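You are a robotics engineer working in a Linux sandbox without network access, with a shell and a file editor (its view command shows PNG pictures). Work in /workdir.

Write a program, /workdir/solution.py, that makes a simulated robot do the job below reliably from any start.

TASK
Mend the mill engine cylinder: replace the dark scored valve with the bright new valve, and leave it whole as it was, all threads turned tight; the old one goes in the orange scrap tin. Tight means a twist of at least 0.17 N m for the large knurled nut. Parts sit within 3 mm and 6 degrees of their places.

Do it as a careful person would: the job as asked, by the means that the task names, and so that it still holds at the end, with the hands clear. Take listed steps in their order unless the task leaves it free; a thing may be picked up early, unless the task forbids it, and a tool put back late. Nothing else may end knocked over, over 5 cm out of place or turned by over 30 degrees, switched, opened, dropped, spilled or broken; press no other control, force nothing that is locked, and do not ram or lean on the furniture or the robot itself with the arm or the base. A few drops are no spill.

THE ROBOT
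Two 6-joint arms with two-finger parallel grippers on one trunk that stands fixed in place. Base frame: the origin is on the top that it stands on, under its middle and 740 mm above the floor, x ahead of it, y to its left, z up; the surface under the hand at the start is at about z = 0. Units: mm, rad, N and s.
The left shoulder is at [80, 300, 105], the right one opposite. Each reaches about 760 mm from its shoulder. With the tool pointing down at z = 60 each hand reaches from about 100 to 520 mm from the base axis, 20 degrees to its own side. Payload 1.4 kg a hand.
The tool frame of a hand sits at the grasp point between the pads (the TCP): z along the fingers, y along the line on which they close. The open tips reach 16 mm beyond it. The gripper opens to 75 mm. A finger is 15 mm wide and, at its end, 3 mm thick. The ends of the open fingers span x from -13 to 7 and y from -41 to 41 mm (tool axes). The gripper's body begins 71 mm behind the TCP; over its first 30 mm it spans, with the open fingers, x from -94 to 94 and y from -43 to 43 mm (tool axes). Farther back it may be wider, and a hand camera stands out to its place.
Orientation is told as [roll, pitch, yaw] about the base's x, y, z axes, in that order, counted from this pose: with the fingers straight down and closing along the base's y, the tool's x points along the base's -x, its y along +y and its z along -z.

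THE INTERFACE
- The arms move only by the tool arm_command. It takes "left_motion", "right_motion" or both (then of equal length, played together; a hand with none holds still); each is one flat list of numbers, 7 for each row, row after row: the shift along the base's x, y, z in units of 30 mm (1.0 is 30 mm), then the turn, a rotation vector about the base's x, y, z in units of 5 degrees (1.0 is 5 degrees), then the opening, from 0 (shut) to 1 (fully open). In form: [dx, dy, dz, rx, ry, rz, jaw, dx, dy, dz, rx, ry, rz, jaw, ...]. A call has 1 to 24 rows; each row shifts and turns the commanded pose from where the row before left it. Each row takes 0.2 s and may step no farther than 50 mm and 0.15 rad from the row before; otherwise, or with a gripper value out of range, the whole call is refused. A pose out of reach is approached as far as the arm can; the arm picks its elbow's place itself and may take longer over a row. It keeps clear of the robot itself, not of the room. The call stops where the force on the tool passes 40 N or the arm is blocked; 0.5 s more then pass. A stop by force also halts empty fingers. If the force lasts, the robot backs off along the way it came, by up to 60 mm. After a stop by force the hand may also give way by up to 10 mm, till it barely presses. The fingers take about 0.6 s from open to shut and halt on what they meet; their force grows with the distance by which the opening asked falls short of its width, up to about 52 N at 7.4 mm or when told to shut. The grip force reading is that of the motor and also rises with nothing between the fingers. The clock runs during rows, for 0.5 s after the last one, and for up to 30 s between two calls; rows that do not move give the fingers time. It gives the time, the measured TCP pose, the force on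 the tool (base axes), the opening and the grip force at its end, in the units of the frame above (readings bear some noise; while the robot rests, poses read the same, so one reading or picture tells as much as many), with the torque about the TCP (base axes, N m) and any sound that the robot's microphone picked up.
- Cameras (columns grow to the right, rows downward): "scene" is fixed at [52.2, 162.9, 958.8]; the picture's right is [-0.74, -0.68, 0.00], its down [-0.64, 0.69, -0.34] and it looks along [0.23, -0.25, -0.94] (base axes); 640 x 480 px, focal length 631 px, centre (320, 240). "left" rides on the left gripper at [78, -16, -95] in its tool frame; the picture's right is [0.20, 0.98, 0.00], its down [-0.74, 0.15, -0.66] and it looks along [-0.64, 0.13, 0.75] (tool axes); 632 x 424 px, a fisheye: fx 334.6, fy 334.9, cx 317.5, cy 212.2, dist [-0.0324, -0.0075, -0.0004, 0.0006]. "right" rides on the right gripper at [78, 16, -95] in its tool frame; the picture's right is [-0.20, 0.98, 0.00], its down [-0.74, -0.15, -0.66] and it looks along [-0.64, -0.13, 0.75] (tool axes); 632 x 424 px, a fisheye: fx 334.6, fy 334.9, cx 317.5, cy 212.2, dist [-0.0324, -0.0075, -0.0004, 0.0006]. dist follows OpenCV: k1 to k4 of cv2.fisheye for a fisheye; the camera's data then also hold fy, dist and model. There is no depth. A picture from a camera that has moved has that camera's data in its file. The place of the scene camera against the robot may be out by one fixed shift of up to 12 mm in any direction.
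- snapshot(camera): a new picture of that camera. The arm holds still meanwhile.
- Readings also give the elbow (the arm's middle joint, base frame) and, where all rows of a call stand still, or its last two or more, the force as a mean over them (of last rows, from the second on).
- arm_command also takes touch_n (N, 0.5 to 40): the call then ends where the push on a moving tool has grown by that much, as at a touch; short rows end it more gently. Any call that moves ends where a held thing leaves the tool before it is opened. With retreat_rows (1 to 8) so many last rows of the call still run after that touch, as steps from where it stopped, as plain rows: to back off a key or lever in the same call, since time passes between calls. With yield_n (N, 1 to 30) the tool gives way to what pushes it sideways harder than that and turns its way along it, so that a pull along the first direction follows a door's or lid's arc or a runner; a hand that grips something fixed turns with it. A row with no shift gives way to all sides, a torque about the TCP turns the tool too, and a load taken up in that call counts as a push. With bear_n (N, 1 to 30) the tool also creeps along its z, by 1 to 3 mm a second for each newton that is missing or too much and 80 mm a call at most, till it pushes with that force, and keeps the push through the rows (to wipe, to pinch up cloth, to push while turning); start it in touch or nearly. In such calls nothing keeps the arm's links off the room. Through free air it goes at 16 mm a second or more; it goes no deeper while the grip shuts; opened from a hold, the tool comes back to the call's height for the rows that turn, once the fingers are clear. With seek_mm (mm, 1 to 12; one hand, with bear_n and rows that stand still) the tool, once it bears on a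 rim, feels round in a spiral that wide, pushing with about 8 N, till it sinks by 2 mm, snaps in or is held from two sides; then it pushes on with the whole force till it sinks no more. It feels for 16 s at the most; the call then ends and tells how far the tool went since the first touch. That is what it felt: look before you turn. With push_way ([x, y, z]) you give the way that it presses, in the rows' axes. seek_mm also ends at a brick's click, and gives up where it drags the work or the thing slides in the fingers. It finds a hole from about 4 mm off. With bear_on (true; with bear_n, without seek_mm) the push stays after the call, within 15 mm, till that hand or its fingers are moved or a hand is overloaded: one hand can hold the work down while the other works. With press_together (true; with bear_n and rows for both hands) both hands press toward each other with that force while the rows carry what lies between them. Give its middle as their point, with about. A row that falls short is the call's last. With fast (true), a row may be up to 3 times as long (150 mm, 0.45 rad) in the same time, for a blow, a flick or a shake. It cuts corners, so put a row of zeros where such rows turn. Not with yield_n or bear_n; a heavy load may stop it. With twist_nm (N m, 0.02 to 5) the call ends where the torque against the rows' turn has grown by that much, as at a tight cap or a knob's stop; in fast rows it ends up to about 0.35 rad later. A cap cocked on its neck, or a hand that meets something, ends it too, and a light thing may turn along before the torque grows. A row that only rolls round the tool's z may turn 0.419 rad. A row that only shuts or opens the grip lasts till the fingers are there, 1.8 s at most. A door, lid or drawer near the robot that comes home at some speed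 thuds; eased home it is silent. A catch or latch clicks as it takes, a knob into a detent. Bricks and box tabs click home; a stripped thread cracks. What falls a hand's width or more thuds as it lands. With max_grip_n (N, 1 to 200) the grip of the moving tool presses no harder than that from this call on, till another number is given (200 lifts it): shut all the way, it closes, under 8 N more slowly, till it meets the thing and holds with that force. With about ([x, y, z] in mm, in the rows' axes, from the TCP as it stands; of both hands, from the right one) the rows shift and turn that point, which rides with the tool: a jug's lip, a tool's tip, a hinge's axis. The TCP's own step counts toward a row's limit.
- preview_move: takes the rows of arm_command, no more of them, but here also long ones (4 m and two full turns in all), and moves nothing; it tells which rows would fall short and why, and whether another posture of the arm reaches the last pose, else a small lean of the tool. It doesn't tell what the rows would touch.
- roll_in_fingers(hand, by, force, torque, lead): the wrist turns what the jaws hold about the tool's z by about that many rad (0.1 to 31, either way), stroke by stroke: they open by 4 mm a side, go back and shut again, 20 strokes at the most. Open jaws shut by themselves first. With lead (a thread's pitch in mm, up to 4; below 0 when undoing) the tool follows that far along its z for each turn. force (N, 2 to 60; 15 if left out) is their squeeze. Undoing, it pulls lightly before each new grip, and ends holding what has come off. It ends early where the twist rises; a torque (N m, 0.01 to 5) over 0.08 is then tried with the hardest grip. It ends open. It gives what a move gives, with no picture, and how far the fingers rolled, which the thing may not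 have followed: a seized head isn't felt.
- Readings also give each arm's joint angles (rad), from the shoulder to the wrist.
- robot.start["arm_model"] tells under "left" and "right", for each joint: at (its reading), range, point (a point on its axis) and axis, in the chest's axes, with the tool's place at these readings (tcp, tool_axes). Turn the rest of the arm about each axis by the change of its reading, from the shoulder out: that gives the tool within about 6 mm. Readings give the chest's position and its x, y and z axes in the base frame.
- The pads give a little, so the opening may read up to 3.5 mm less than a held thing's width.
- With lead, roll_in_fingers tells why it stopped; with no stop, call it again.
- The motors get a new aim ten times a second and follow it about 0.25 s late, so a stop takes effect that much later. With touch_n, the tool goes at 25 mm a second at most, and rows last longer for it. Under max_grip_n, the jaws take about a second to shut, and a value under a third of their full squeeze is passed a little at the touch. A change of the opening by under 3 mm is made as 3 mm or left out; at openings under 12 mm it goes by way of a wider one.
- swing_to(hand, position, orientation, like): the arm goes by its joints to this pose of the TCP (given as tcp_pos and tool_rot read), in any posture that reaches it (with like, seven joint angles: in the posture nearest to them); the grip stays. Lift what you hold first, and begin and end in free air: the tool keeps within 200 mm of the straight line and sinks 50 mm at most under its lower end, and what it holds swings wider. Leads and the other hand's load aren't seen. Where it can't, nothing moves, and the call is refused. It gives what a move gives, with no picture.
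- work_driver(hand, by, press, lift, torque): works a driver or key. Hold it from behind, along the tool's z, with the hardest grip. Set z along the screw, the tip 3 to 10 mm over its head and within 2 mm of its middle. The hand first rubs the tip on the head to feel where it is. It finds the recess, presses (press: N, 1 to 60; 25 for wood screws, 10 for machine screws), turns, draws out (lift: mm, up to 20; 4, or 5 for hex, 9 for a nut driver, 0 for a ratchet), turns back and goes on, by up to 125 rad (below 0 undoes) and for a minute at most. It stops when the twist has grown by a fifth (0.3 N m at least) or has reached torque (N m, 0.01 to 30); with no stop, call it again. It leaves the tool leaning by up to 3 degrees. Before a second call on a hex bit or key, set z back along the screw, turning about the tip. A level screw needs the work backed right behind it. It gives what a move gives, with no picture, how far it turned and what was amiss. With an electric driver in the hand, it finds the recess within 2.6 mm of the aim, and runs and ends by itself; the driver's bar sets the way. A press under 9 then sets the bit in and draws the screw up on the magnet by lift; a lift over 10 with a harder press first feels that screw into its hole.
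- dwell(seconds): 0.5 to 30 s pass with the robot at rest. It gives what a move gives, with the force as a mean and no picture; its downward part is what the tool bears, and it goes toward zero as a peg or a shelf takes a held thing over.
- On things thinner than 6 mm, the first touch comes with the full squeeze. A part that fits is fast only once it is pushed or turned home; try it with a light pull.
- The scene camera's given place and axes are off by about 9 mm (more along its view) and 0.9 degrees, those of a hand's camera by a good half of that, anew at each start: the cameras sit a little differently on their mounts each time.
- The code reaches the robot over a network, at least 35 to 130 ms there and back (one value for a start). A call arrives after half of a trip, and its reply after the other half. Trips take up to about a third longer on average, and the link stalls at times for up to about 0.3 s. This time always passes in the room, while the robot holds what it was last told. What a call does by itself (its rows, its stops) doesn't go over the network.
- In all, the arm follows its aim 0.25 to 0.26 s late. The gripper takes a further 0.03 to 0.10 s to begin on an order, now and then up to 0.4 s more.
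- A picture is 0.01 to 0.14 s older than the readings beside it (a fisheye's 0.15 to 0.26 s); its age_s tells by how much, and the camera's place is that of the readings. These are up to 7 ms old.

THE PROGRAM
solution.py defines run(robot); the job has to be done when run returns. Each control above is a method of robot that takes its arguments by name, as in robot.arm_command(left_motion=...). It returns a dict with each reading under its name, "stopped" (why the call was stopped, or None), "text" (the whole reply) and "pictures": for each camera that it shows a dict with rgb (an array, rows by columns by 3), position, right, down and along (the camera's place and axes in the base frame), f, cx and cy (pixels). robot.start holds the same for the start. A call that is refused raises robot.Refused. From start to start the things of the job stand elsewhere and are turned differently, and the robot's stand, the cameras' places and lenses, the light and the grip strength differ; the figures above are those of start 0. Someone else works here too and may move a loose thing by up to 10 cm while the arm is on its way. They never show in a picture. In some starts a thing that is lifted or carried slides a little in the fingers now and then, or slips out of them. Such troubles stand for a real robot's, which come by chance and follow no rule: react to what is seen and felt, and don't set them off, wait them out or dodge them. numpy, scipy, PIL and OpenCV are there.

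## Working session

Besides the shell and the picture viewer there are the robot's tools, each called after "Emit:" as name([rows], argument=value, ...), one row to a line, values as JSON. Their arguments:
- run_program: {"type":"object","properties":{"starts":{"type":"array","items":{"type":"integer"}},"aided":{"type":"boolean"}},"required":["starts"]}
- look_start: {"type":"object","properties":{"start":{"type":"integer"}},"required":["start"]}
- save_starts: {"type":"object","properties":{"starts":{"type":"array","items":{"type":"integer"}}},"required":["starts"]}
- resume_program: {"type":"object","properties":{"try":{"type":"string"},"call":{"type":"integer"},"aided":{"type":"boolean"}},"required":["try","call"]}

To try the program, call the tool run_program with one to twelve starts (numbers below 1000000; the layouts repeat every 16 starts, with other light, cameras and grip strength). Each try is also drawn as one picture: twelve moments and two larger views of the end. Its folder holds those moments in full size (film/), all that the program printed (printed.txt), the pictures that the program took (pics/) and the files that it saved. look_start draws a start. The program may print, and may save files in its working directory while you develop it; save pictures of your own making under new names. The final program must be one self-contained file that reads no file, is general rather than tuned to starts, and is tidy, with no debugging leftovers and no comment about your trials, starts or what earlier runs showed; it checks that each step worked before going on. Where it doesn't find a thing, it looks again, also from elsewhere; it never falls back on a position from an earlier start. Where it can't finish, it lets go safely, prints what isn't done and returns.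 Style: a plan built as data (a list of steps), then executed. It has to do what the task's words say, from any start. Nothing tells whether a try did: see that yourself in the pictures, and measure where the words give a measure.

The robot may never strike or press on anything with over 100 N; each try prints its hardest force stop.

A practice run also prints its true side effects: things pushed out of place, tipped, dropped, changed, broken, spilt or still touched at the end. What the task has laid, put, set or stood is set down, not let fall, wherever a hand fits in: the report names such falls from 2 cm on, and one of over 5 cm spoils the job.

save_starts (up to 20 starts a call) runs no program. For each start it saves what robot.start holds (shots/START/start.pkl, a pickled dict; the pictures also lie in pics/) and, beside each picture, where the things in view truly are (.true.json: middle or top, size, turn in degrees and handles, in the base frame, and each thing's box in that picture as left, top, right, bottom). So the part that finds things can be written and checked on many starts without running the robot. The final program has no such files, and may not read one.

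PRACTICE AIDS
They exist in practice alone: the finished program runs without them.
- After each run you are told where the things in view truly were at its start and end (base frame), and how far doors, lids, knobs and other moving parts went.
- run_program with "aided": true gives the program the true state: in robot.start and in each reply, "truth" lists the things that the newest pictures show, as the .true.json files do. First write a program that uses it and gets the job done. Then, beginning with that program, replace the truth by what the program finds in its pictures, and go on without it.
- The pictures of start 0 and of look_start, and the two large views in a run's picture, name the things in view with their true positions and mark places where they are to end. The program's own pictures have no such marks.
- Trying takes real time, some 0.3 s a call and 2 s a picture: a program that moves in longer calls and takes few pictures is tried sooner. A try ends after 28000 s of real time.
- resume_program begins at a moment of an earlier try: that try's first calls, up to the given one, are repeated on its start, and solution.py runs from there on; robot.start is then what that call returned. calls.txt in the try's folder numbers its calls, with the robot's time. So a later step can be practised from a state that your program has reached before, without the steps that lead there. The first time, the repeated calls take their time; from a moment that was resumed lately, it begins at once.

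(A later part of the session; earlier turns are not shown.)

```bash
cd /workdir/dev; cat src/80_moves.py; sed -n 1,170p src/85_handling.py
```

```text
# ---------------------------------------------------------------- moving clear of things

HOVER = 45.0
CYLINDER_BOXES = (((-48, -28, 24), (48, 28, PORT_FACE)), ((48, -9, 46), (80, 9, 66)), SEAT_RIM,
                  ((-32, -3, PORT_FACE), (-26, 3, STUD_TOP)), ((26, -3, PORT_FACE), (32, 3, STUD_TOP)))


def finger_points(gap):
    rims = np.array([[(6.2, 0, 15.5), (6.2, 3, 15.5), (-6.6, 0, 15.5), (-6.6, 3, 15.5)],
                     [(6.2, 1, -11), (6.2, 7.5, -11), (-30, 1, -11), (-30, 7.5, -11)],
                     [(6.2, 2, -55), (6.2, 24, -50), (-70, 3, -55), (-70, 24, -55)]])
    points = np.vstack([np.linspace(rims[0], rims[1], 4), np.linspace(rims[1], rims[2], 5)[1:]]).reshape(-1, 3)
    return np.vstack([(points + (0, gap / 2, 0)) * (1, side, 1) for side in (-1, 1)])


def body_balls(arm, tool):
    """The middles and radii of balls that fill the gripper's body, the camera and the wrist."""
    balls = [(x, y, -78, 17) for x in (-78, -55, -32, -9) for y in (-45, -15, 15, 45)]
    balls += [(40, 0, -108, 14), (*(arm.mount[:3, 3] + (6, 0, -6)), 22), (-44, 0, -120, 40), (-44, 0, -160, 45)]
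    middles, radii = place(tool, np.array(balls)[:, :3]), np.array(balls)[:, 3]
    sideways = unit(np.cross(UP, middles[-1] - arm.base))
    outward = unit(np.cross(tool[:3, 2], sideways))
    motors = middles[-1] + [55 * outward, 75 * np.cross(outward, sideways)]
    return np.vstack([middles, motors]), np.r_[radii, 50, 55]


class Room:
    """The boxes that a hand has to keep clear of."""

    def __init__(self, bench, arm, without=None):
        self.arm, origin = arm, np.eye(4)
        self.boxes = [(origin, (-900, -900, -50), (900, 900, 0)), (origin, *BOARD), (origin, *BASE_PLATE)]
        self.boxes += [(origin, *box) for box in CYLINDER_BOXES]
        self.boxes.append((pose((0, 205, 0), turn((-25 * DEG, 0, 0))), (-360, 0, -20), (300, 150, 300)))
        self.boxes += [(arm.root, (-50, -50, 0), (50, 50, 90)), (arm.root, (-150, -30, 0), (20, 30, 900))]
        self.boxes += [(pose(arm.base), (-45, -45, 0), (45, 45, 130))]
        self.boxes += [(pose(other.base), (-80, -80, 0), (80, 80, 500)) for other in bench.arms if other is not arm]
        self.boxes += [(pose(spot), (-20, -20, 0), (20, 20, 25)) for spot in bench.clutter]
        for part in bench.parts.values():
            if part.frame is not None and part is not arm.held and part is not without:
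                if part.sure:
                    self.boxes += [(part.frame, *box) for box in part.boxes]
                elif part.frame[2, 3] < 50:
                    reach = np.array([part.radius, part.radius, part.half[2] + 4])
                    self.boxes.append((pose(part.frame[:3, 3]), -reach, reach))

    def stacked(self):
        frames, lows, highs = map(np.array, zip(*self.boxes))
        return frames[:, :3, :3], frames[:, None, :3, 3], lows[:, None], highs[:, None]

    def distance(self, points):
        axes, origins, lows, highs = self.stacked
        local = (points - origins) @ axes
        beyond = np.maximum(lows - local, local - highs)
        return (np.linalg.norm(np.maximum(beyond, 0), axis=-1) + np.minimum(beyond.max(axis=-1), 0)).min(axis=0)

    def finger_room(self, tool, gap):
        return float(self.distance(place(tool, finger_points(gap))).min())

    def body_room(self, tool):
        middles, radii = body_balls(self.arm, tool)
        return float((self.distance(middles) - radii).min())

    def hand_room(self, tool):
        """The room round the hand as it is now, with what it holds."""
        room = min(self.finger_room(tool, self.arm.gap), self.body_room(tool))
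        if self.arm.held:
            points = np.array(list(itertools.product((-1, 0, 1), repeat=3))) * self.arm.held.half
            room = min(room, self.distance(place(tool @ self.arm.grip, points)).min())
        return room

    def opening(self, tool, width):
        """The widest useful opening with which the hand can come down to a pose and grip there, or None."""
        if self.body_room(tool) < 5 or self.finger_room(tool, width) < 1.5:
            return None
        above = [self.arm.lifted(tool, height) for height in (15, 30, HOVER)]
        if not self.arm.reaches(tool, 0.015) or any(stop is None for stop in above):
            return None
        for gap in (width + 18, width + 9):
            if all(self.finger_room(stop, gap) > 1.5 and self.body_room(stop) > 5 for stop in [tool] + above):
                return gap
        return None


def count_alike(tool, others):
    """How many of these poses are about the same as this one."""
    steps = [step_between(tool, other) for other in others]
    return sum(length(step[:3]) < 12 and length(step[3:]) < 18 * DEG for step in steps)


def joint_line(first, last, pace=0.09):
    count = int(np.abs((last - first) / pace).max() + 1)
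    return list(np.linspace(first, last, count + 1)[1:])


def tucked(arm, bearing):
    """A pose of the hand high over everything, near the arm's own foot."""
    return hand_pose(arm.base + (210 * np.cos(bearing), 210 * np.sin(bearing), 250), bearing, -27 * DEG)


def routes(arm, goal):
    """Ways to a pose, the quickest first, as lists of joint angles: up, perhaps by way of high poses, and down."""
    def column(end, joints):
        stops = (arm.leaning(shifted(end, UP * height)) for height in range(20, 200 - int(end[2, 3]), 20))
        return [joints] + [arm.joints_for(stop) for stop in itertools.takewhile(lambda stop: stop is not None, stops)]

    def duration(route):
        return np.linalg.norm(np.diff(route, axis=0) * (1, 1, 1, 0.5, 0.5, 0.3), axis=1).sum()

    ups, downs = column(arm.tool, arm.joints), column(goal, arm.joints_for(goal))
    upright = [arm.leaning(hand_pose((*end[:2, 3], 165), arm.heading(end))) for end in (arm.tool, goal)]
    upright = [arm.joints_for(stop) for stop in upright if stop is not None]
    high = [np.r_[arm.joints_for(tucked(arm, arm.bearing(end[:3, 3])))[:5], stops[-1][5]]
            for end, stops in ((arm.tool, ups), (goal, downs))]
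    byways = ([], upright[:1], upright[1:], upright, high[:1], high[1:], high)
    return sorted((ups[:i + 1] + byway + downs[j::-1] for byway in byways
                   for i in range(len(ups)) for j in range(len(downs))), key=duration)


def travel(bench, arm, goal):
    """Takes the hand to a pose, clear of whatever is in the way."""
    arm.joints_for(goal)
    room = Room(bench, arm)
    room.boxes += [(other.tool, (-100, -65, -230), (100, 65, 16)) for other in bench.arms if other is not arm]
    ends = [(end, room.hand_room(end)) for end in (arm.tool, goal)]

    def spare_at(tool):
        steps = [(step_between(tool, end), there) for end, there in ends]
        needed = min(there - 2 + 0.25 * length(step[:2]) + 10 * length(step[3:]) for step, there in steps)
        return room.hand_room(tool) - min(18.0, needed)

    @functools.cache
    def spare_on(first, last):
        return min(spare_at(arm.tool_at(joints)) for joints in joint_line(np.array(first), np.array(last)))

    spare, best = -10.0, None
    for route in routes(arm, goal):
        legs = list(itertools.pairwise(map(tuple, route)))
        if spare < 0 and all(spare_on(*leg) > spare + 0.5 for leg in legs):
            spare, best = min(spare_on(*leg) for leg in legs), route
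    pace = np.array([0.05] * 5 + [0.1]) if arm.held else 0.09
    if best is None or not arm.follow([joints for leg in itertools.pairwise(best)
                                       for joints in joint_line(*leg, pace)] + best[-1:]):
        arm.barred.append(goal)
        raise Trouble(f"the {arm.side} hand has no free way")


def calibrate(bench, arm):
    """Finds how the hand's camera sits, from pictures of the fingers."""
    for distance, height in ((170, 100), (230, 130), (200, 80)):
        spot = hand_pose(arm.pivots[0] * (1, 1, 0) + (distance, 0, height), 0, 25 * DEG)
        travel(bench, arm, arm.root @ spot)
        shots = []
        for gap in (75, 22, 45):
            arm.set_jaw(gap)
            shots.append((arm.snap(), arm.gap))
        mount, agree = calibrate_mount(shots, arm.mount)
        if agree > 0.55:
            arm.mount, arm.calibrated = mount, True
            return
    raise Trouble(f"the {arm.side} camera does not show the fingers")


def retire(bench, arm):
    """Takes a hand up and out of the way."""
    rest = arm.root @ hand_pose(arm.pivots[0] * (1, 1, 0) + (200, 0, 370), 0, -62 * DEG)
    if length(step_between(arm.tool, rest)[:3]) > 30:
        travel(bench, arm, rest)


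def engage(bench, arm):
    """Makes an arm the working one."""
    for other in bench.arms:
        if other is not arm:
            retire(bench, other)
    if not arm.calibrated:
        calibrate(bench, arm)
    if not arm.oriented:
        look_round(bench, arm, 70 * unit(arm.base), (0, -0.7, 0.7))
    if not arm.oriented:
        raise Trouble(f"the {arm.side} camera does not show the cylinder")


def look_round(bench, arm, above, turns):
    """Pictures of the cylinder from high up, with the hand turned this way and that."""
    views = []
    for yaw in arm.bearing(above) + np.array(turns):
        travel(bench, arm, arm.leaning(hand_pose((*above[:2], 165), yaw)))
        views.append(bench.look(arm))
    return views


# ---------------------------------------------------------------- looking at parts


def note_frame(bench, arm, part, frame):
    """Takes in where a loose part was seen. If it lies flat, its height tells that of the hand."""
    part.frame, part.sure = levelled(frame), True
    error = frame[2, 3] - ground(bench, frame[:3, 3], part) - part.extent(part.frame[2, :3])
    if lies_flat(part.frame) and abs(error) < 7:
        part.frame[2, 3] -= error
        arm.offsets -= np.linalg.solve(arm.forward(arm.joints, True)[1], np.r_[UP * error, 0, 0, 0])


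def watch(bench, arm, part, shift=3.0, tilt=1.0):
    """Takes a picture and brings the frame of a part in view up to date. Gives the frame as it was measured."""
    view = bench.look(arm)
    frame, fit = fit_part(bench, [view], part, part.frame, shift, tilt if lies_flat(part.frame) else max(tilt, 3.0))
    if fit.agree < 0.34 or fit.count < 12 or colour_share(view, part, frame)[1] > 0.45:
        part.sure = part.fitted
        raise Trouble(f"the {part.name} is not where it should be")
    if not part.fitted:
        note_frame(bench, arm, part, frame)
    return frame


def viewpoints(bench, arm, part, position, yaws=()):
    """Poses of the hand from which its camera sees a place well, the best first. Their yaws differ from these."""
    room, solid, fingers = Room(bench, arm), bench.landmarks(), gripper_shape(75)
    bearing, heights = arm.bearing(position), np.array([42, 62, 90, 120]) + max(20.0, 0.6 * part.radius)
    away = length(arm.base[:2] - position[:2])
    back = unit((arm.base - position) * (1, 1, 0)) * (away - np.clip(away, 140, 490))
    asides = [np.zeros(3)] + [turn((0, 0, bearing + k * np.pi / 2))[:, 0] * 45 for k in range(4)]
    for aside, height, turned in itertools.product(asides, heights, (-45, 45, -20, 20, -70, 70, -95, 95)):
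        yaw = bearing + turned * DEG
        if all(abs(yaw - other) > 60 * DEG for other in yaws):
            tool = arm.leaning(hand_pose(position + back + aside + UP * height, yaw))
            if tool is not None and room.hand_room(tool) > 15 and not count_alike(tool, arm.barred):
                camera = tool @ arm.mount
                seen = place(inverse(camera), position)
                if (np.all(np.abs(seen[:2]) < seen[2] * np.array([0.8, 0.5]))
                        and not solid.hides(camera[:3, 3], position[None] + UP * 5, 1).any()
                        and not fingers.hides(arm.mount[:3, 3], place(inverse(tool), position[None]), 4).any()):
                    yield tool, yaw


def onlooker(bench, part, position):
    """The arm that can see a place from two sides, the main one if that can; else the nearer one."""
    for arm in sorted(bench.arms, key=lambda arm: arm is not bench.main):
        if length(arm.base[:2] - position[:2]) < 515 + part.radius:
            first = next(viewpoints(bench, arm, part, position), None)
            if first and next(viewpoints(bench, arm, part, position, first[1:]), None):
                return arm
    return min(bench.arms, key=lambda arm: length(arm.base[:2] - position[:2]))


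def inspect(bench, part, position):
    """Looks for a part near a place from two sides. Gives the arm that found it there, or None."""
    arm = onlooker(bench, part, position)
    engage(bench, arm)
    if not arm.held and arm.gap < 65:
        arm.set_jaw(75)
    views, positions, yaws = [], [], []
    for _ in range(4):
        tool, yaw = next(viewpoints(bench, arm, part, position, yaws), (None, None))
        if tool is None:
            break
        travel(bench, arm, tool)
        view = bench.look(arm)
        near = [(score - length(spot - position) / 300, spot) for score, spot in spots(bench, view, part)
                if score > 0.3 and length(spot - position) < 130]
        if not near:
            return None
        spot = max(near, key=lambda choice: choice[0])[1]
        if length(spot - position) > 15 + 0.3 * part.radius:
            views, positions, yaws = [], [], []
        else:
            views, positions, yaws = views + [view], positions + [spot], yaws + [yaw]
        position = spot
        if len(views) == 2:
            break
    if not views:
        return None
    frame, agree, support = work_out_pose(bench, views, part, positions)
    share = max(colour_share(view, part, frame)[0] for view in views)
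    if share < 0.2 or agree < 0.52 - 0.25 * min(share, 0.6):
        return None
    rival = next((other for other in bench.parts.values()
                  if other.colour is part.colour and other.turns != part.turns and not other.fitted), None)
    if rival and work_out_pose(bench, views, rival, positions).support > support:
        return None
    if part.turns > 2 and abs(frame[2, 2]) > 0.75:
        frame = right_side_up(views, frame)
    note_frame(bench, arm, part, nearest_copy(part, frame, frame if part.frame is None else part.frame))
    part.fitted = sits_in_place(part, levelled(frame))
    return arm


def leads(bench, part):
    """Places worth a close look: where the part was last, then whatever wider pictures show."""
    def best(views, least):
        found = [spot for view in views for spot in spots(bench, view, part) if spot[0] > least]
        return [position for _, position in sorted(found, key=lambda spot: -spot[0] + length(spot[1] - last) / 900)[:3]]

    last = np.zeros(3) if part.frame is None else part.frame[:3, 3]
    if part.frame is not None:
        yield np.r_[last[:2], ground(bench, last, part) + part.half[2]]
    for arm in bench.arms:
        retire(bench, arm)
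    yield from best([bench.overview()], 0.4)
    for arm in sorted(bench.arms, key=lambda arm: arm is not bench.main):
        engage(bench, arm)
        yield from best(look_round(bench, arm, 0.45 * arm.base, (-1.6, -0.8, 0, 0.8, 1.6))
                        + look_round(bench, arm, np.zeros(3), (1.5, 0, -1.5)), 0.4)


def locate(bench, part):
    """Finds out where a part is and how it lies."""
    part.sure = part.fitted = False
    for position in leads(bench, part):
        if inspect(bench, part, position):
            return
    raise Trouble(f"the {part.name} is nowhere to be seen")


def line_up(bench, arm, goal_of, within, part=None):
    """Looks and corrects till the hand is at the pose that goal_of gives."""
    for _ in range(5):
        if part is None or part.fitted:
            bench.look(arm)
        else:
            watch(bench, arm, part)
        goal = goal_of()
        if goal is None:
            raise Trouble(f"the {arm.side} hand cannot reach its goal")
        miss = step_between(arm.tool, goal)
        if length(miss[:3]) < within and length(miss[3:]) < 1.5 * within * DEG:
            break
        if length(miss[:3]) > 4:
            arm.slide(goal, 6)
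        arm.settle(goal, 0.7 * within)
        if length(miss[:3]) < 2.5 * within:
            break
    if length(step_between(arm.tool, goal)[:3]) > 2 + 1.5 * within:
        raise Trouble(f"the {arm.side} hand is held up")


# ---------------------------------------------------------------- taking and setting down


def close_on(arm, part, width, force=200):
    arm.set_jaw(0, max_grip_n=force)
    if not -4 < arm.gap - width < 2.5:
        part.sure = False
        raise Trouble(f"the fingers did not close on the {part.name}")


def let_go(arm, spare=14):
    part, arm.held = arm.held, None
    if part:
        part.frame = arm.tool @ arm.grip
    arm.set_jaw(arm.gap + spare, relax=True)


def rise(arm, height, pace=10.0):
    arm.slide(arm.lifted(arm.tool, height), pace)


def grips(part):
    """The ways to take a part as it lies, as its frames in the tool's; those with the hand most upright come first."""
```

```bash
cd /workdir/dev; sed -n 171,360p src/85_handling.py
```

```text
    found = []
    sides = [hand_pose((0, 0, 0), yaw) for yaw in np.arange(0, 360, 90 if part.turns == 2 else 30) * DEG]
    for side in sides + [pose(axes=turn((way * np.pi / 2, 0, 0))) for way in (-1, 1)]:
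        for pitch in np.arange(0, 360, 5) * DEG:
            axes = side[:3, :3] @ turn((0, pitch, 0))
            upright = -part.frame[2, :3] @ axes[:, 2]
            if upright > np.cos(41 * DEG) and part.extent(axes[:, 1]) < 30:
                found += [(extra - 40 * upright, pose((0, 0, part.grip_depth + extra), axes.T)) for extra in (0, 2)]
    return [grip for _, grip in sorted(found, key=lambda choice: choice[0])]


def width_of(part, grip):
    return 2 * part.extent(grip[1, :3])


def grasp(bench, arm, part, grip):
    """Takes a part with this grip and lifts it clear."""
    def goal(height=0.0):
        return arm.lifted(part.frame @ inverse(grip), height)

    engage(bench, arm)
    part.missed.append(goal())
    arm.set_jaw(Room(bench, arm, part).opening(part.frame @ inverse(grip), width_of(part, grip)) or 75)
    travel(bench, arm, goal(HOVER))
    if part.fitted:
        bench.look(arm)
    else:
        watch(bench, arm, part, 4.0)
    arm.slide(goal(1.5 * part.half[2] + 6), 8)
    line_up(bench, arm, lambda: goal(1.5 * part.half[2] + 6), 2.0, part)
    arm.slide(goal(), 5)
    line_up(bench, arm, goal, 1.0, part)
    close_on(arm, part, width_of(part, grip))
    arm.held, arm.grip, part.missed = part, inverse(arm.tool) @ part.frame, []
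    arm.grip[1, 3] = 0
    if part.fitted:
        part.fitted = False
        draw_off(arm, part)
    else:
        rise(arm, HOVER)
    bench.look(arm)


def draw_off(arm, part):
    """Lifts the held part straight off its guide."""
    start, lift = arm.tool, part.mouth + 4 - (arm.tool @ arm.grip)[2, 3]
    for height in np.linspace(0, lift, int(np.ceil(lift / 12)) + 1)[1:]:
        arm.slide(arm.lifted(start, height), 4)
        arm.settle(arm.lifted(start, height), 1.2, 2)
    arm.slide(arm.lifted(start, lift + 12), 6)


def touch_down(arm, goal, most):
    """Lowers the hand towards goal and on, by most at the most, till something bears it. Gives its height over goal."""
    while arm.tool[2, 3] > goal[2, 3] - most:
        before = arm.tool[2, 3]
        arm.slide(shifted(goal, UP * (before - 4.5 - goal[2, 3])), 1.5)
        if before - arm.tool[2, 3] < 1.6:
            break
    return arm.tool[2, 3] - goal[2, 3]


def resting_tool(arm, part, grip, spot, axes):
    """The pose of a hand with these axes at which the part in its grip just rests on spot."""
    middle = spot + UP * part.extent((axes @ grip[:3, :3])[2])
    return pose(middle - axes @ grip[:3, 3], axes)


def put_down(bench, arm, spot_of, axes, holder=None):
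    """Sets the held part down on the point that spot_of gives, which may lie in a holder."""
    part = arm.held

    def goal(height=0.0):
        return arm.lifted(resting_tool(arm, part, arm.grip, spot_of(), axes), height)

    travel(bench, arm, goal(HOVER))
    if holder:
        watch(bench, arm, holder, 5.0)
    else:
        bench.look(arm)
    arm.slide(goal(4), 6)
    if touch_down(arm, goal(), 10) > 7:
        bench.clutter.append(spot_of())
        raise Trouble(f"something lies where the {part.name} was to go")
    let_go(arm)
    part.frame = levelled(part.frame, 50 * DEG)
    part.frame[2, 3] = spot_of()[2] + part.extent(part.frame[2, :3])
    arm.slide(arm.lifted(arm.tool, HOVER), 8)


def free_spots(bench, arms, part, margin=28):
    """Points of the board and the mat with room for a part, handy for these arms, the best first."""
    points = np.array(list(itertools.product(np.arange(-250, 260, 10.0), np.arange(-190, 170, 10.0), [0])))
    points[:, 2] = ground(bench, points, part)
    room = Room(bench, arms[0], part)
    room.boxes = room.boxes[2:]
    score = np.minimum(room.distance(points + UP * 10) - part.radius, margin) - 0.04 * np.linalg.norm(points, axis=1)
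    from_edge = np.abs(np.maximum(np.abs(points[:, 0]) - 270, np.abs(points[:, 1] - 55) - 125))
    score += 12 * (points[:, 2] == BOARD_TOP) - 99 * (from_edge < part.radius + 8) - 99 * (points[:, 2] > BOARD_TOP)
    score -= 0.3 * np.maximum(190 - np.linalg.norm(points[:, :2] - arms[0].root[:2, 3], axis=1), 0)
    for arm in arms:
        away = np.linalg.norm(points[:, :2] - arm.base[:2], axis=1)
        score -= 0.12 * np.maximum(away - 320, 0) + 0.3 * np.maximum(210 - away, 0) + 99 * (away > 455)
    return points[np.argsort(-score)[:12]]


def set_aside(bench, arm):
    """Sets the held part down on a free spot, as it is held."""
    part, room = arm.held, Room(bench, arm)
    for spot in free_spots(bench, [arm], part):
        for turned in (0, 30, -30, 60, -60):
            axes = hand_pose(spot, arm.bearing((0, 0)) + turned * DEG)[:3, :3]
            axes = levelled(pose(axes=axes) @ arm.grip, 50 * DEG)[:3, :3] @ arm.grip[:3, :3].T
            if room.opening(shifted(resting_tool(arm, part, arm.grip, spot, axes), UP * 4), arm.gap):
                return put_down(bench, arm, lambda: spot, axes)
    raise Trouble(f"there is no free spot for the {part.name}")


def turns_to_go(part, up):
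    """How many quarter turns a part needs to stand upright, once it has settled with up (in its own frame) on top."""
    if abs(up[2]) < np.abs(up[:2]).max():
        return 1
    return 2 if up[2] < 0 and part.ups[:, 2].min() < 0 else 0


def relay(bench, part, receiver):
    """Moves a part to a free spot within the receiver's reach, tipping it as far towards upright as can be."""
    plans = []
    for arm in bench.arms:
        room, spot = Room(bench, arm, part), free_spots(bench, [arm, receiver], part, 65)[0]
        effort = 25 * (arm is not receiver) + 25 * (not arm.calibrated)
        effort += max(0.0, length(arm.base[:2] - part.frame[:2, 3]) - 480)
        hands = [hand_pose(spot, arm.bearing(spot) + turned * DEG, pitch * DEG)[:3, :3]
                 for turned in (90, -90, 60, -60, 0) for pitch in range(-40, 41, 5)]
        for grip in grips(part):
            tool = part.frame @ inverse(grip)
            if room.opening(tool, width_of(part, grip)):
                spare = min(room.finger_room(shifted(tool, UP * 6), width_of(part, grip) + 9), room.body_room(tool), 8)
                cost = 2 * grip[2, 3] - 3 * spare + 40 * count_alike(tool, part.missed + arm.barred) + effort
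                for order, axes in enumerate(hands):
                    up = axes[2] @ grip[:3, :3]
                    off_flat = np.arccos(min(1.0, max(abs(up[2]), np.abs(up[:2]).max()))) / DEG
                    slant = slant_of(tool) + slant_of(axes)
                    idle = np.trace(axes.T @ tool[:3, :3]) > 2 and length(spot[:2] - part.frame[:2, 3]) < 40
                    if off_flat < 26 and not idle:
                        plans.append((cost + 100 * turns_to_go(part, up) + off_flat + 0.3 * slant + 0.1 * order,
                                      arm, room, spot, grip, axes))
    for _, arm, room, spot, grip, axes in sorted(plans, key=lambda plan: plan[0]):
        if room.opening(shifted(resting_tool(arm, part, grip, spot, axes), UP), width_of(part, grip)):
            grasp(bench, arm, part, grip)
            put_down(bench, arm, lambda: spot, axes)
            part.sure = False
            return
    raise Trouble(f"neither hand can take the {part.name}")


def fetch(bench, arm, part, suits):
    """Gets a part into a hand with a grip that suits, moving and turning it first if need be."""
    for other in bench.arms:
        if other.held and (other is not arm or other.held is not part or not suits(other.grip)):
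            set_aside(bench, other)
    for _ in range(6):
        if arm.held:
            return
        if not part.sure:
            locate(bench, part)
        room = Room(bench, arm, part)
        usable = [grip for grip in grips(part)
                  if suits(grip) and room.opening(part.frame @ inverse(grip), width_of(part, grip))]
        if usable:
            grasp(bench, arm, part, min(usable, key=lambda grip: awkwardness(arm, part, grip)))
        else:
            relay(bench, part, arm)
    if not arm.held:
        raise Trouble(f"the {part.name} cannot be got into the hand")


def awkwardness(arm, part, grip):
    tool = part.frame @ inverse(grip)
    roll = arm.solve(tool)[0][5]
    return slant_of(grip) + 3 * grip[2, 3] + 2 * abs(roll) + 8 * count_alike(tool, part.missed + arm.barred)
```

```bash
cd /workdir/dev; cat src/90_job.py
```

```text
# ---------------------------------------------------------------- the steps

THREAD_PITCH, THREAD_LENGTH, HALF_STROKE, NUT_OPENING = 1.0, 6.0, 1.9, 42.0
STROKE_CLIMB = THREAD_PITCH * HALF_STROKE / np.pi
RUN_DOWN_GRIP, TIGHT = 25.0, 0.37
SEARCH = ((0, 0), (0, 0), (1.2, 0), (-1.2, 0), (0, 1.2), (0, -1.2), (2.2, 0), (-2.2, 0), (0, 2.2), (0, -2.2))


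def find_cylinder(bench, _):
    """Finds the cylinder, and learns how the nearer arm truly stands to it."""
    for camera in ("scene", "left", "right"):
        frame, score = spot_cylinder(View(bench.robot.snapshot(camera=camera)["pictures"][camera]))
        if score > 0.5:
            break
    else:
        for arm in bench.arms:
            arm.follow([arm.joints + (0.35 * np.sign(arm.axes[0, 2] * -arm.pivots[0, 1]), -0.2, 0, 0, 0, 0)])
        raise Trouble("no camera shows the cylinder")
    bench.assume_cylinder(frame)
    arm = bench.main = min(bench.arms, key=lambda arm: length(arm.base))
    if not arm.calibrated:
        calibrate(bench, arm)
    views = look_round(bench, arm, 50 * unit(arm.base), (0,)) + look_round(bench, arm, np.zeros(3), (1.4, -1.4))
    if np.median([view.agree for view in views]) < 0.5:
        raise Trouble("the cylinder is not where it seemed to be")


def survey(bench, _):
    """Notes roughly where the tin and the new valve are, to keep clear of them."""
    views = [bench.overview(), bench.look(bench.main)]
    engage(bench, bench.main)
    views.append(bench.overview())
    for part in (bench.parts["tin"], bench.parts["new valve"]):
        found = [spot for view in views for spot in spots(bench, view, part) if spot[0] > 0.4]
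        if found:
            part.frame = pose(max(found, key=lambda spot: spot[0] - length(spot[1]) / 900)[1])


def arc(arm, centre, yaws, heights):
    """The joint path that turns the hand about an upright through centre."""
    count = int(abs(yaws[1] - yaws[0]) / 0.39) + 1
    stops = zip(np.linspace(*yaws, count + 1)[1:], np.linspace(*heights, count + 1)[1:])
    return [arm.joints_for(arm.lifted(hand_pose((*centre[:2], z), yaw), 0)) for yaw, z in stops]


def stroke_ends(arm, nut):
    """The lowest and highest yaw of the hand at a nut."""
    middle = arm.bearing(nut.seat[:3, 3]) + arm.offsets[5] * arm.axes[5, 2]
    return middle - HALF_STROKE, middle + HALF_STROKE


def straddle(bench, arm, nut, height, yaw):
    """Brings the open fingers round a nut on its stud."""
    goal = hand_pose((*nut.seat[:2, 3], height), yaw)
    arm.set_jaw(NUT_OPENING)
    if length(step_between(arm.tool, goal)[:3]) > 10:
        travel(bench, arm, arm.lifted(goal, 155 - height))
        bench.look(arm)
        arm.slide(goal, 8)
    else:
        arm.follow(arc(arm, goal[:3, 3], (arm.heading(arm.tool), yaw), (height, height)), fast=True)
    line_up(bench, arm, lambda: goal, 1.0)


def rises_when_pulled(arm, gripped_at):
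    """Pulls lightly on a nut. Tells whether it comes up over the height at which it was gripped."""
    aim = arm.aim.copy()
    arm.play([arm.joints_for(arm.lifted(arm.tool_at(aim), 9), aim)])
    if arm.tool[2, 3] - gripped_at > 2.1:
        return True
    arm.play([aim])
    return False


def unscrew(bench, nut):
    """Undoes a nut stroke by stroke, till it follows a light pull."""
    arm, centre = bench.main, nut.seat[:3, 3]
    low, high = stroke_ends(arm, nut)
    for _ in range(20):
        height = nut.frame[2, 3] + nut.grip_depth - 0.5
        straddle(bench, arm, nut, height, low)
        close_on(arm, nut, 2 * nut.radius)
        gripped_at = arm.tool[2, 3]
        arm.follow(arc(arm, centre, (low, high), (height, height + STROKE_CLIMB)), fast=True)
        nut.frame = shifted(nut.seat, UP * min(nut.frame[2, 3] + STROKE_CLIMB - centre[2], THREAD_LENGTH))
        if nut.frame[2, 3] > centre[2] + THREAD_LENGTH - 1 and rises_when_pulled(arm, gripped_at):
            arm.held, arm.grip, nut.fitted = nut, pose((0, 0, nut.grip_depth - 1), DOWN), False
            arm.slide(arm.lifted(hand_pose((*centre[:2], 155), high), 0), 5)
            bench.look(arm)
            return
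    raise Trouble(f"the {nut.name} does not come off")


def seat_tool(arm, part, grip, height):
    """The handiest pose of the hand at which a part in this grip is over its seat, at a height."""
    frame = pose((*part.seat[:2, 3], height))
    if part.turns > 2:
        return frame @ flat(0, 0, 0, stroke_ends(arm, part)[1] - 0.1 - yaw_of(grip[:3, :3].T @ DOWN)) @ inverse(grip)
    tools = [copy @ inverse(grip) for copy in part.copies(frame)]
    return min(tools, key=lambda tool: abs(arm.heading(tool) - arm.bearing(tool[:3, 3])))


def fits_seat(arm, part, grip):
    """Whether a grip can take a part to its seat."""
    squarely = part.turns > 2 or abs(grip[1, 1]) > 0.99
    upright = slant_of(grip) < (6 if part.turns > 2 else 16)
    return squarely and upright and all(arm.reaches(seat_tool(arm, part, grip, height), 0.0)
                                        for height in (part.seat[2, 3], part.mouth + 2))


def take_off(bench, part):
    """Takes a part off the cylinder and sets it aside."""
    arm = bench.main
    if not part.sure:
        locate(bench, part)
    engage(bench, arm)
    if part.fitted and part.turns > 2:
        unscrew(bench, part)
    elif part.frame[2, 3] > PORT_FACE:
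        fetch(bench, arm, part, lambda grip: not part.fitted or fits_seat(arm, part, grip))
    if arm.held:
        set_aside(bench, arm)
        watch(bench, arm, part, 4.0)


def in_tin(bench, part):
    tin = bench.parts["tin"]
    inner = place(inverse(tin.frame), part.frame[:3, 3])
    return tin.sure and part.sure and not part.fitted and np.all(np.abs(inner) < (42, 27, 14))


def tin_plan(bench, arm, part, grip):
    """A point of the tin's floor (in the tin's frame) and axes of the hand with which it can set a part there."""
    tin, room = bench.parts["tin"], Room(bench, arm, part)
    for inner in ((0, 0, -7), (18, 0, -7), (-18, 0, -7)):
        spot = place(tin.frame, inner)
        for turned in (0, -30, 30, -60, 60, -90, 90):
            tool = arm.leaning(hand_pose(spot + UP * (part.half[2] + grip[2, 3] + 8), arm.bearing(spot) + turned * DEG))
            if tool is not None and slant_of(tool) < 30:
                if room.opening(shifted(resting_tool(arm, part, grip, spot, tool[:3, :3]), UP), width_of(part, grip)):
                    return inner, tool[:3, :3]
    return None


def scrap(bench, part):
    """Takes a part out of the cylinder and lays it in the tin."""
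    tin, arm = bench.parts["tin"], bench.main
    if not tin.sure:
        locate(bench, tin)
    if part.fitted:
        fetch(bench, arm, part, lambda grip: fits_seat(arm, part, grip))
    elif not part.sure:
        locate(bench, part)
    if arm.held or not in_tin(bench, part):
        upright = pose((0, 0, part.grip_depth), DOWN)
        arm = next((arm for arm in sorted(bench.arms, key=lambda arm: arm is not bench.main)
                    if tin_plan(bench, arm, part, upright)), None)
        if arm is None:
            raise Trouble("neither hand reaches the tin")
        fetch(bench, arm, part, lambda grip: tin_plan(bench, arm, part, grip) is not None)
        engage(bench, arm)
        inner, axes = tin_plan(bench, arm, part, arm.grip) or tin_plan(bench, arm, part, upright)
        put_down(bench, arm, lambda: place(tin.frame, inner), axes, tin)
        watch(bench, arm, part, 4.0, 3.0)
        if not in_tin(bench, part):
            raise Trouble(f"the {part.name} is not in the tin")


def ease_in(bench, arm, part, rest_height):
    """Lowers the held part into or onto its guide, feeling for the way in. Tells whether it rests at rest_height."""
    def goal(height, aside=(0, 0)):
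        return arm.lifted(shifted(seat_tool(arm, part, arm.grip, height), (*aside, 0)), 0)

    def height():
        return (arm.tool @ arm.grip)[2, 3]

    for aside in SEARCH:
        arm.slide(goal(part.mouth + 2, aside), 4)
        line_up(bench, arm, lambda: goal(part.mouth + 2, aside), 0.5)
        entry = max(part.mouth - 6, rest_height)
        touch_down(arm, goal(entry, aside), 2)
        bench.look(arm, trust_grip=True)
        if height() < (part.mouth + entry) / 2:
            break
    else:
        return False
    while height() > rest_height + 8:
        before = height()
        arm.slide(goal(max(before - 12, rest_height + 4)), 3)
        if before - height() < 1.5:
            break
    return abs(touch_down(arm, goal(rest_height), 6)) < 4


def insert(bench, part, rest_height):
    """Fetches a part and lets go of it in or on its guide."""
    arm = bench.main
    fetch(bench, arm, part, lambda grip: fits_seat(arm, part, grip))
    engage(bench, arm)
    travel(bench, arm, arm.lifted(seat_tool(arm, part, arm.grip, max(part.mouth + 14, STUD_TOP + 18)), 0))
    bench.look(arm)
    if not fits_seat(arm, part, arm.grip):
        raise Trouble(f"the {part.name} has slid in the fingers")
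    if not ease_in(bench, arm, part, rest_height):
        draw_off(arm, part)
        start_afresh(bench, arm, "does not go in")
    let_go(arm, 17)


def start_afresh(bench, arm, mishap):
    """Sets the held part down, so that the next try begins with a new look and a new grip."""
    part = arm.held
    set_aside(bench, arm)
    part.sure = False
    raise Trouble(f"the {part.name} {mishap}")


def seating_error(bench, arm, part):
    """Looks from two sides at a part that was just put in. Gives its error as a share of what is allowed."""
    views = [bench.look(arm)]
    travel(bench, arm, arm.leaning(hand_pose(UP * 150, arm.heading(arm.tool) + np.pi / 2)))
    views.append(bench.look(arm))
    seat = nearest_copy(part, part.seat, part.frame)
    part.frame, fit = fit_part(bench, views, part, seat, 1.5, 2.5, 0.3)
    if fit.agree < 0.34:
        part.sure = False
        raise Trouble(f"the {part.name} is not where it should be")
    miss = step_between(seat, part.frame)
    return max(length(miss[:2]) / 3, miss[2] / 2, length(miss[3:]) / (6 * DEG))


def put_back(bench, part):
    """Puts a part in its place on the cylinder."""
    arm = bench.main
    if not part.sure:
        locate(bench, part)
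    if not part.fitted:
        insert(bench, part, part.seat[2, 3])
        arm.slide(arm.lifted(arm.tool, 25), 6)
        if seating_error(bench, arm, part) > 0.85:
            raise Trouble(f"the {part.name} does not sit right")
    part.fitted, part.frame = True, part.seat


def pull_tight(bench, arm, nut, height):
    """Turns a nut on slowly with the hardest grip. Tells whether the twist rose and held."""
    low, high = stroke_ends(arm, nut)
    yaw, twists = (low + high) / 2 + 0.7, [0.0] * 3
    straddle(bench, arm, nut, height, yaw)
    close_on(arm, nut, 2 * nut.radius)
    while len(twists) < 60 and np.median(twists[-3:]) < TIGHT:
        arm.follow(arc(arm, nut.seat[:3, 3], (yaw, yaw - 0.03), (height, height)))
        yaw, twists = yaw - 0.03, twists + [arm.torque[2]]
    arm.set_jaw(NUT_OPENING, relax=True)
    return np.median(twists[-3:]) >= TIGHT


def run_down(bench, arm, nut):
    """Turns a nut on stroke by stroke with a light grip, then tight. Tells whether it came tight."""
    centre, (low, high) = nut.seat[:3, 3], stroke_ends(arm, nut)
    height = centre[2] + nut.grip_depth + 1
    for _ in range(20):
        straddle(bench, arm, nut, height, high)
        close_on(arm, nut, 2 * nut.radius, RUN_DOWN_GRIP)
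        press = 2.0 if nut.frame[2, 3] > centre[2] + THREAD_LENGTH - 1.5 else 0.6
        path = arc(arm, centre, (high, low), (height - press + 0.6, height - press))
        free = arm.follow(path, fast=True, twist_nm=0.14)
        nut.frame = shifted(nut.seat, UP * max(nut.frame[2, 3] - centre[2] - STROKE_CLIMB, 0))
        if (not free or arm.torque[2] > 0.2) and pull_tight(bench, arm, nut, height):
            return True
    arm.set_jaw(NUT_OPENING, relax=True)
    return False


def screw_on(bench, nut):
    """Sets a nut on its stud, runs it down and turns it tight."""
    arm, centre = bench.main, nut.seat[:3, 3]
    if not nut.sure:
        locate(bench, nut)
    if not nut.fitted:
        insert(bench, nut, centre[2] + THREAD_LENGTH)
        nut.fitted, nut.frame = True, shifted(nut.seat, UP * THREAD_LENGTH)
    tight = run_down(bench, arm, nut)
    nut.frame = shifted(nut.seat, (nut.frame[:3, 3] - centre) / 2)
    arm.slide(arm.lifted(arm.tool, 22), 6)
    over = watch(bench, arm, nut, 2.5)[2, 3] - centre[2]
    if over > 2 or not tight:
        nut.frame = shifted(nut.seat, UP * over)
        unscrew(bench, nut)
        start_afresh(bench, arm, "does not come down tight")
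    nut.frame = nut.seat


def check_scrap(bench, part):
    """Makes sure that a part still lies in the tin."""
    if not any(arm.held for arm in bench.arms):
        locate(bench, bench.parts["tin"])
        part.sure = False
    scrap(bench, part)


def stand_clear(bench, _):
    back_off(bench)
    for arm in bench.arms:
        if arm.held:
            set_aside(bench, arm)
        retire(bench, arm)


# ---------------------------------------------------------------- the plan

PLAN = [
    (find_cylinder, None, "find the cylinder"),
    (survey, None, "look over the bench"),
    (take_off, "rear nut", "take off the rear nut"),
    (take_off, "front nut", "take off the front nut"),
    (take_off, "plate", "take off the plate"),
    (take_off, "chest", "take off the chest"),
    (scrap, "old valve", "lay the old valve in the tin"),
    (put_back, "new valve", "seat the new valve"),
    (put_back, "chest", "put the chest back"),
    (put_back, "plate", "put the plate back"),
    (screw_on, "rear nut", "screw the rear nut on tight"),
    (screw_on, "front nut", "screw the front nut on tight"),
    (check_scrap, "old valve", "see that the old valve is in the tin"),
    (stand_clear, None, "take the hands clear"),
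]


def back_off(bench):
    """Frees the hands from whatever they were at."""
    for arm in bench.arms:
        if not arm.held and arm.gap < 60:
            let_go(arm, 18)
        if bench.main and Room(bench, arm).hand_room(arm.tool) < 12:
            rise(arm, 30, 5)


def carry_out(bench, step, part_name, tries=8):
    """Runs a step, again after a mishap. Tells whether it worked."""
    for attempt in range(tries):
        try:
            if attempt:
                back_off(bench)
            step(bench, bench.parts.get(part_name))
            return True
        except (Trouble, bench.robot.Refused) as trouble:
            print(f"{step.__name__}: {trouble}")
    return False


def run(robot):
    bench = Bench(robot)
    for index, (step, part_name, _) in enumerate(PLAN):
        if not carry_out(bench, step, part_name):
            if bench.main:
                carry_out(bench, stand_clear, None, 3)
            print("Not done: " + "; ".join(words for _, _, words in PLAN[index:-1]))
            return
    print("The cylinder is mended.")
```

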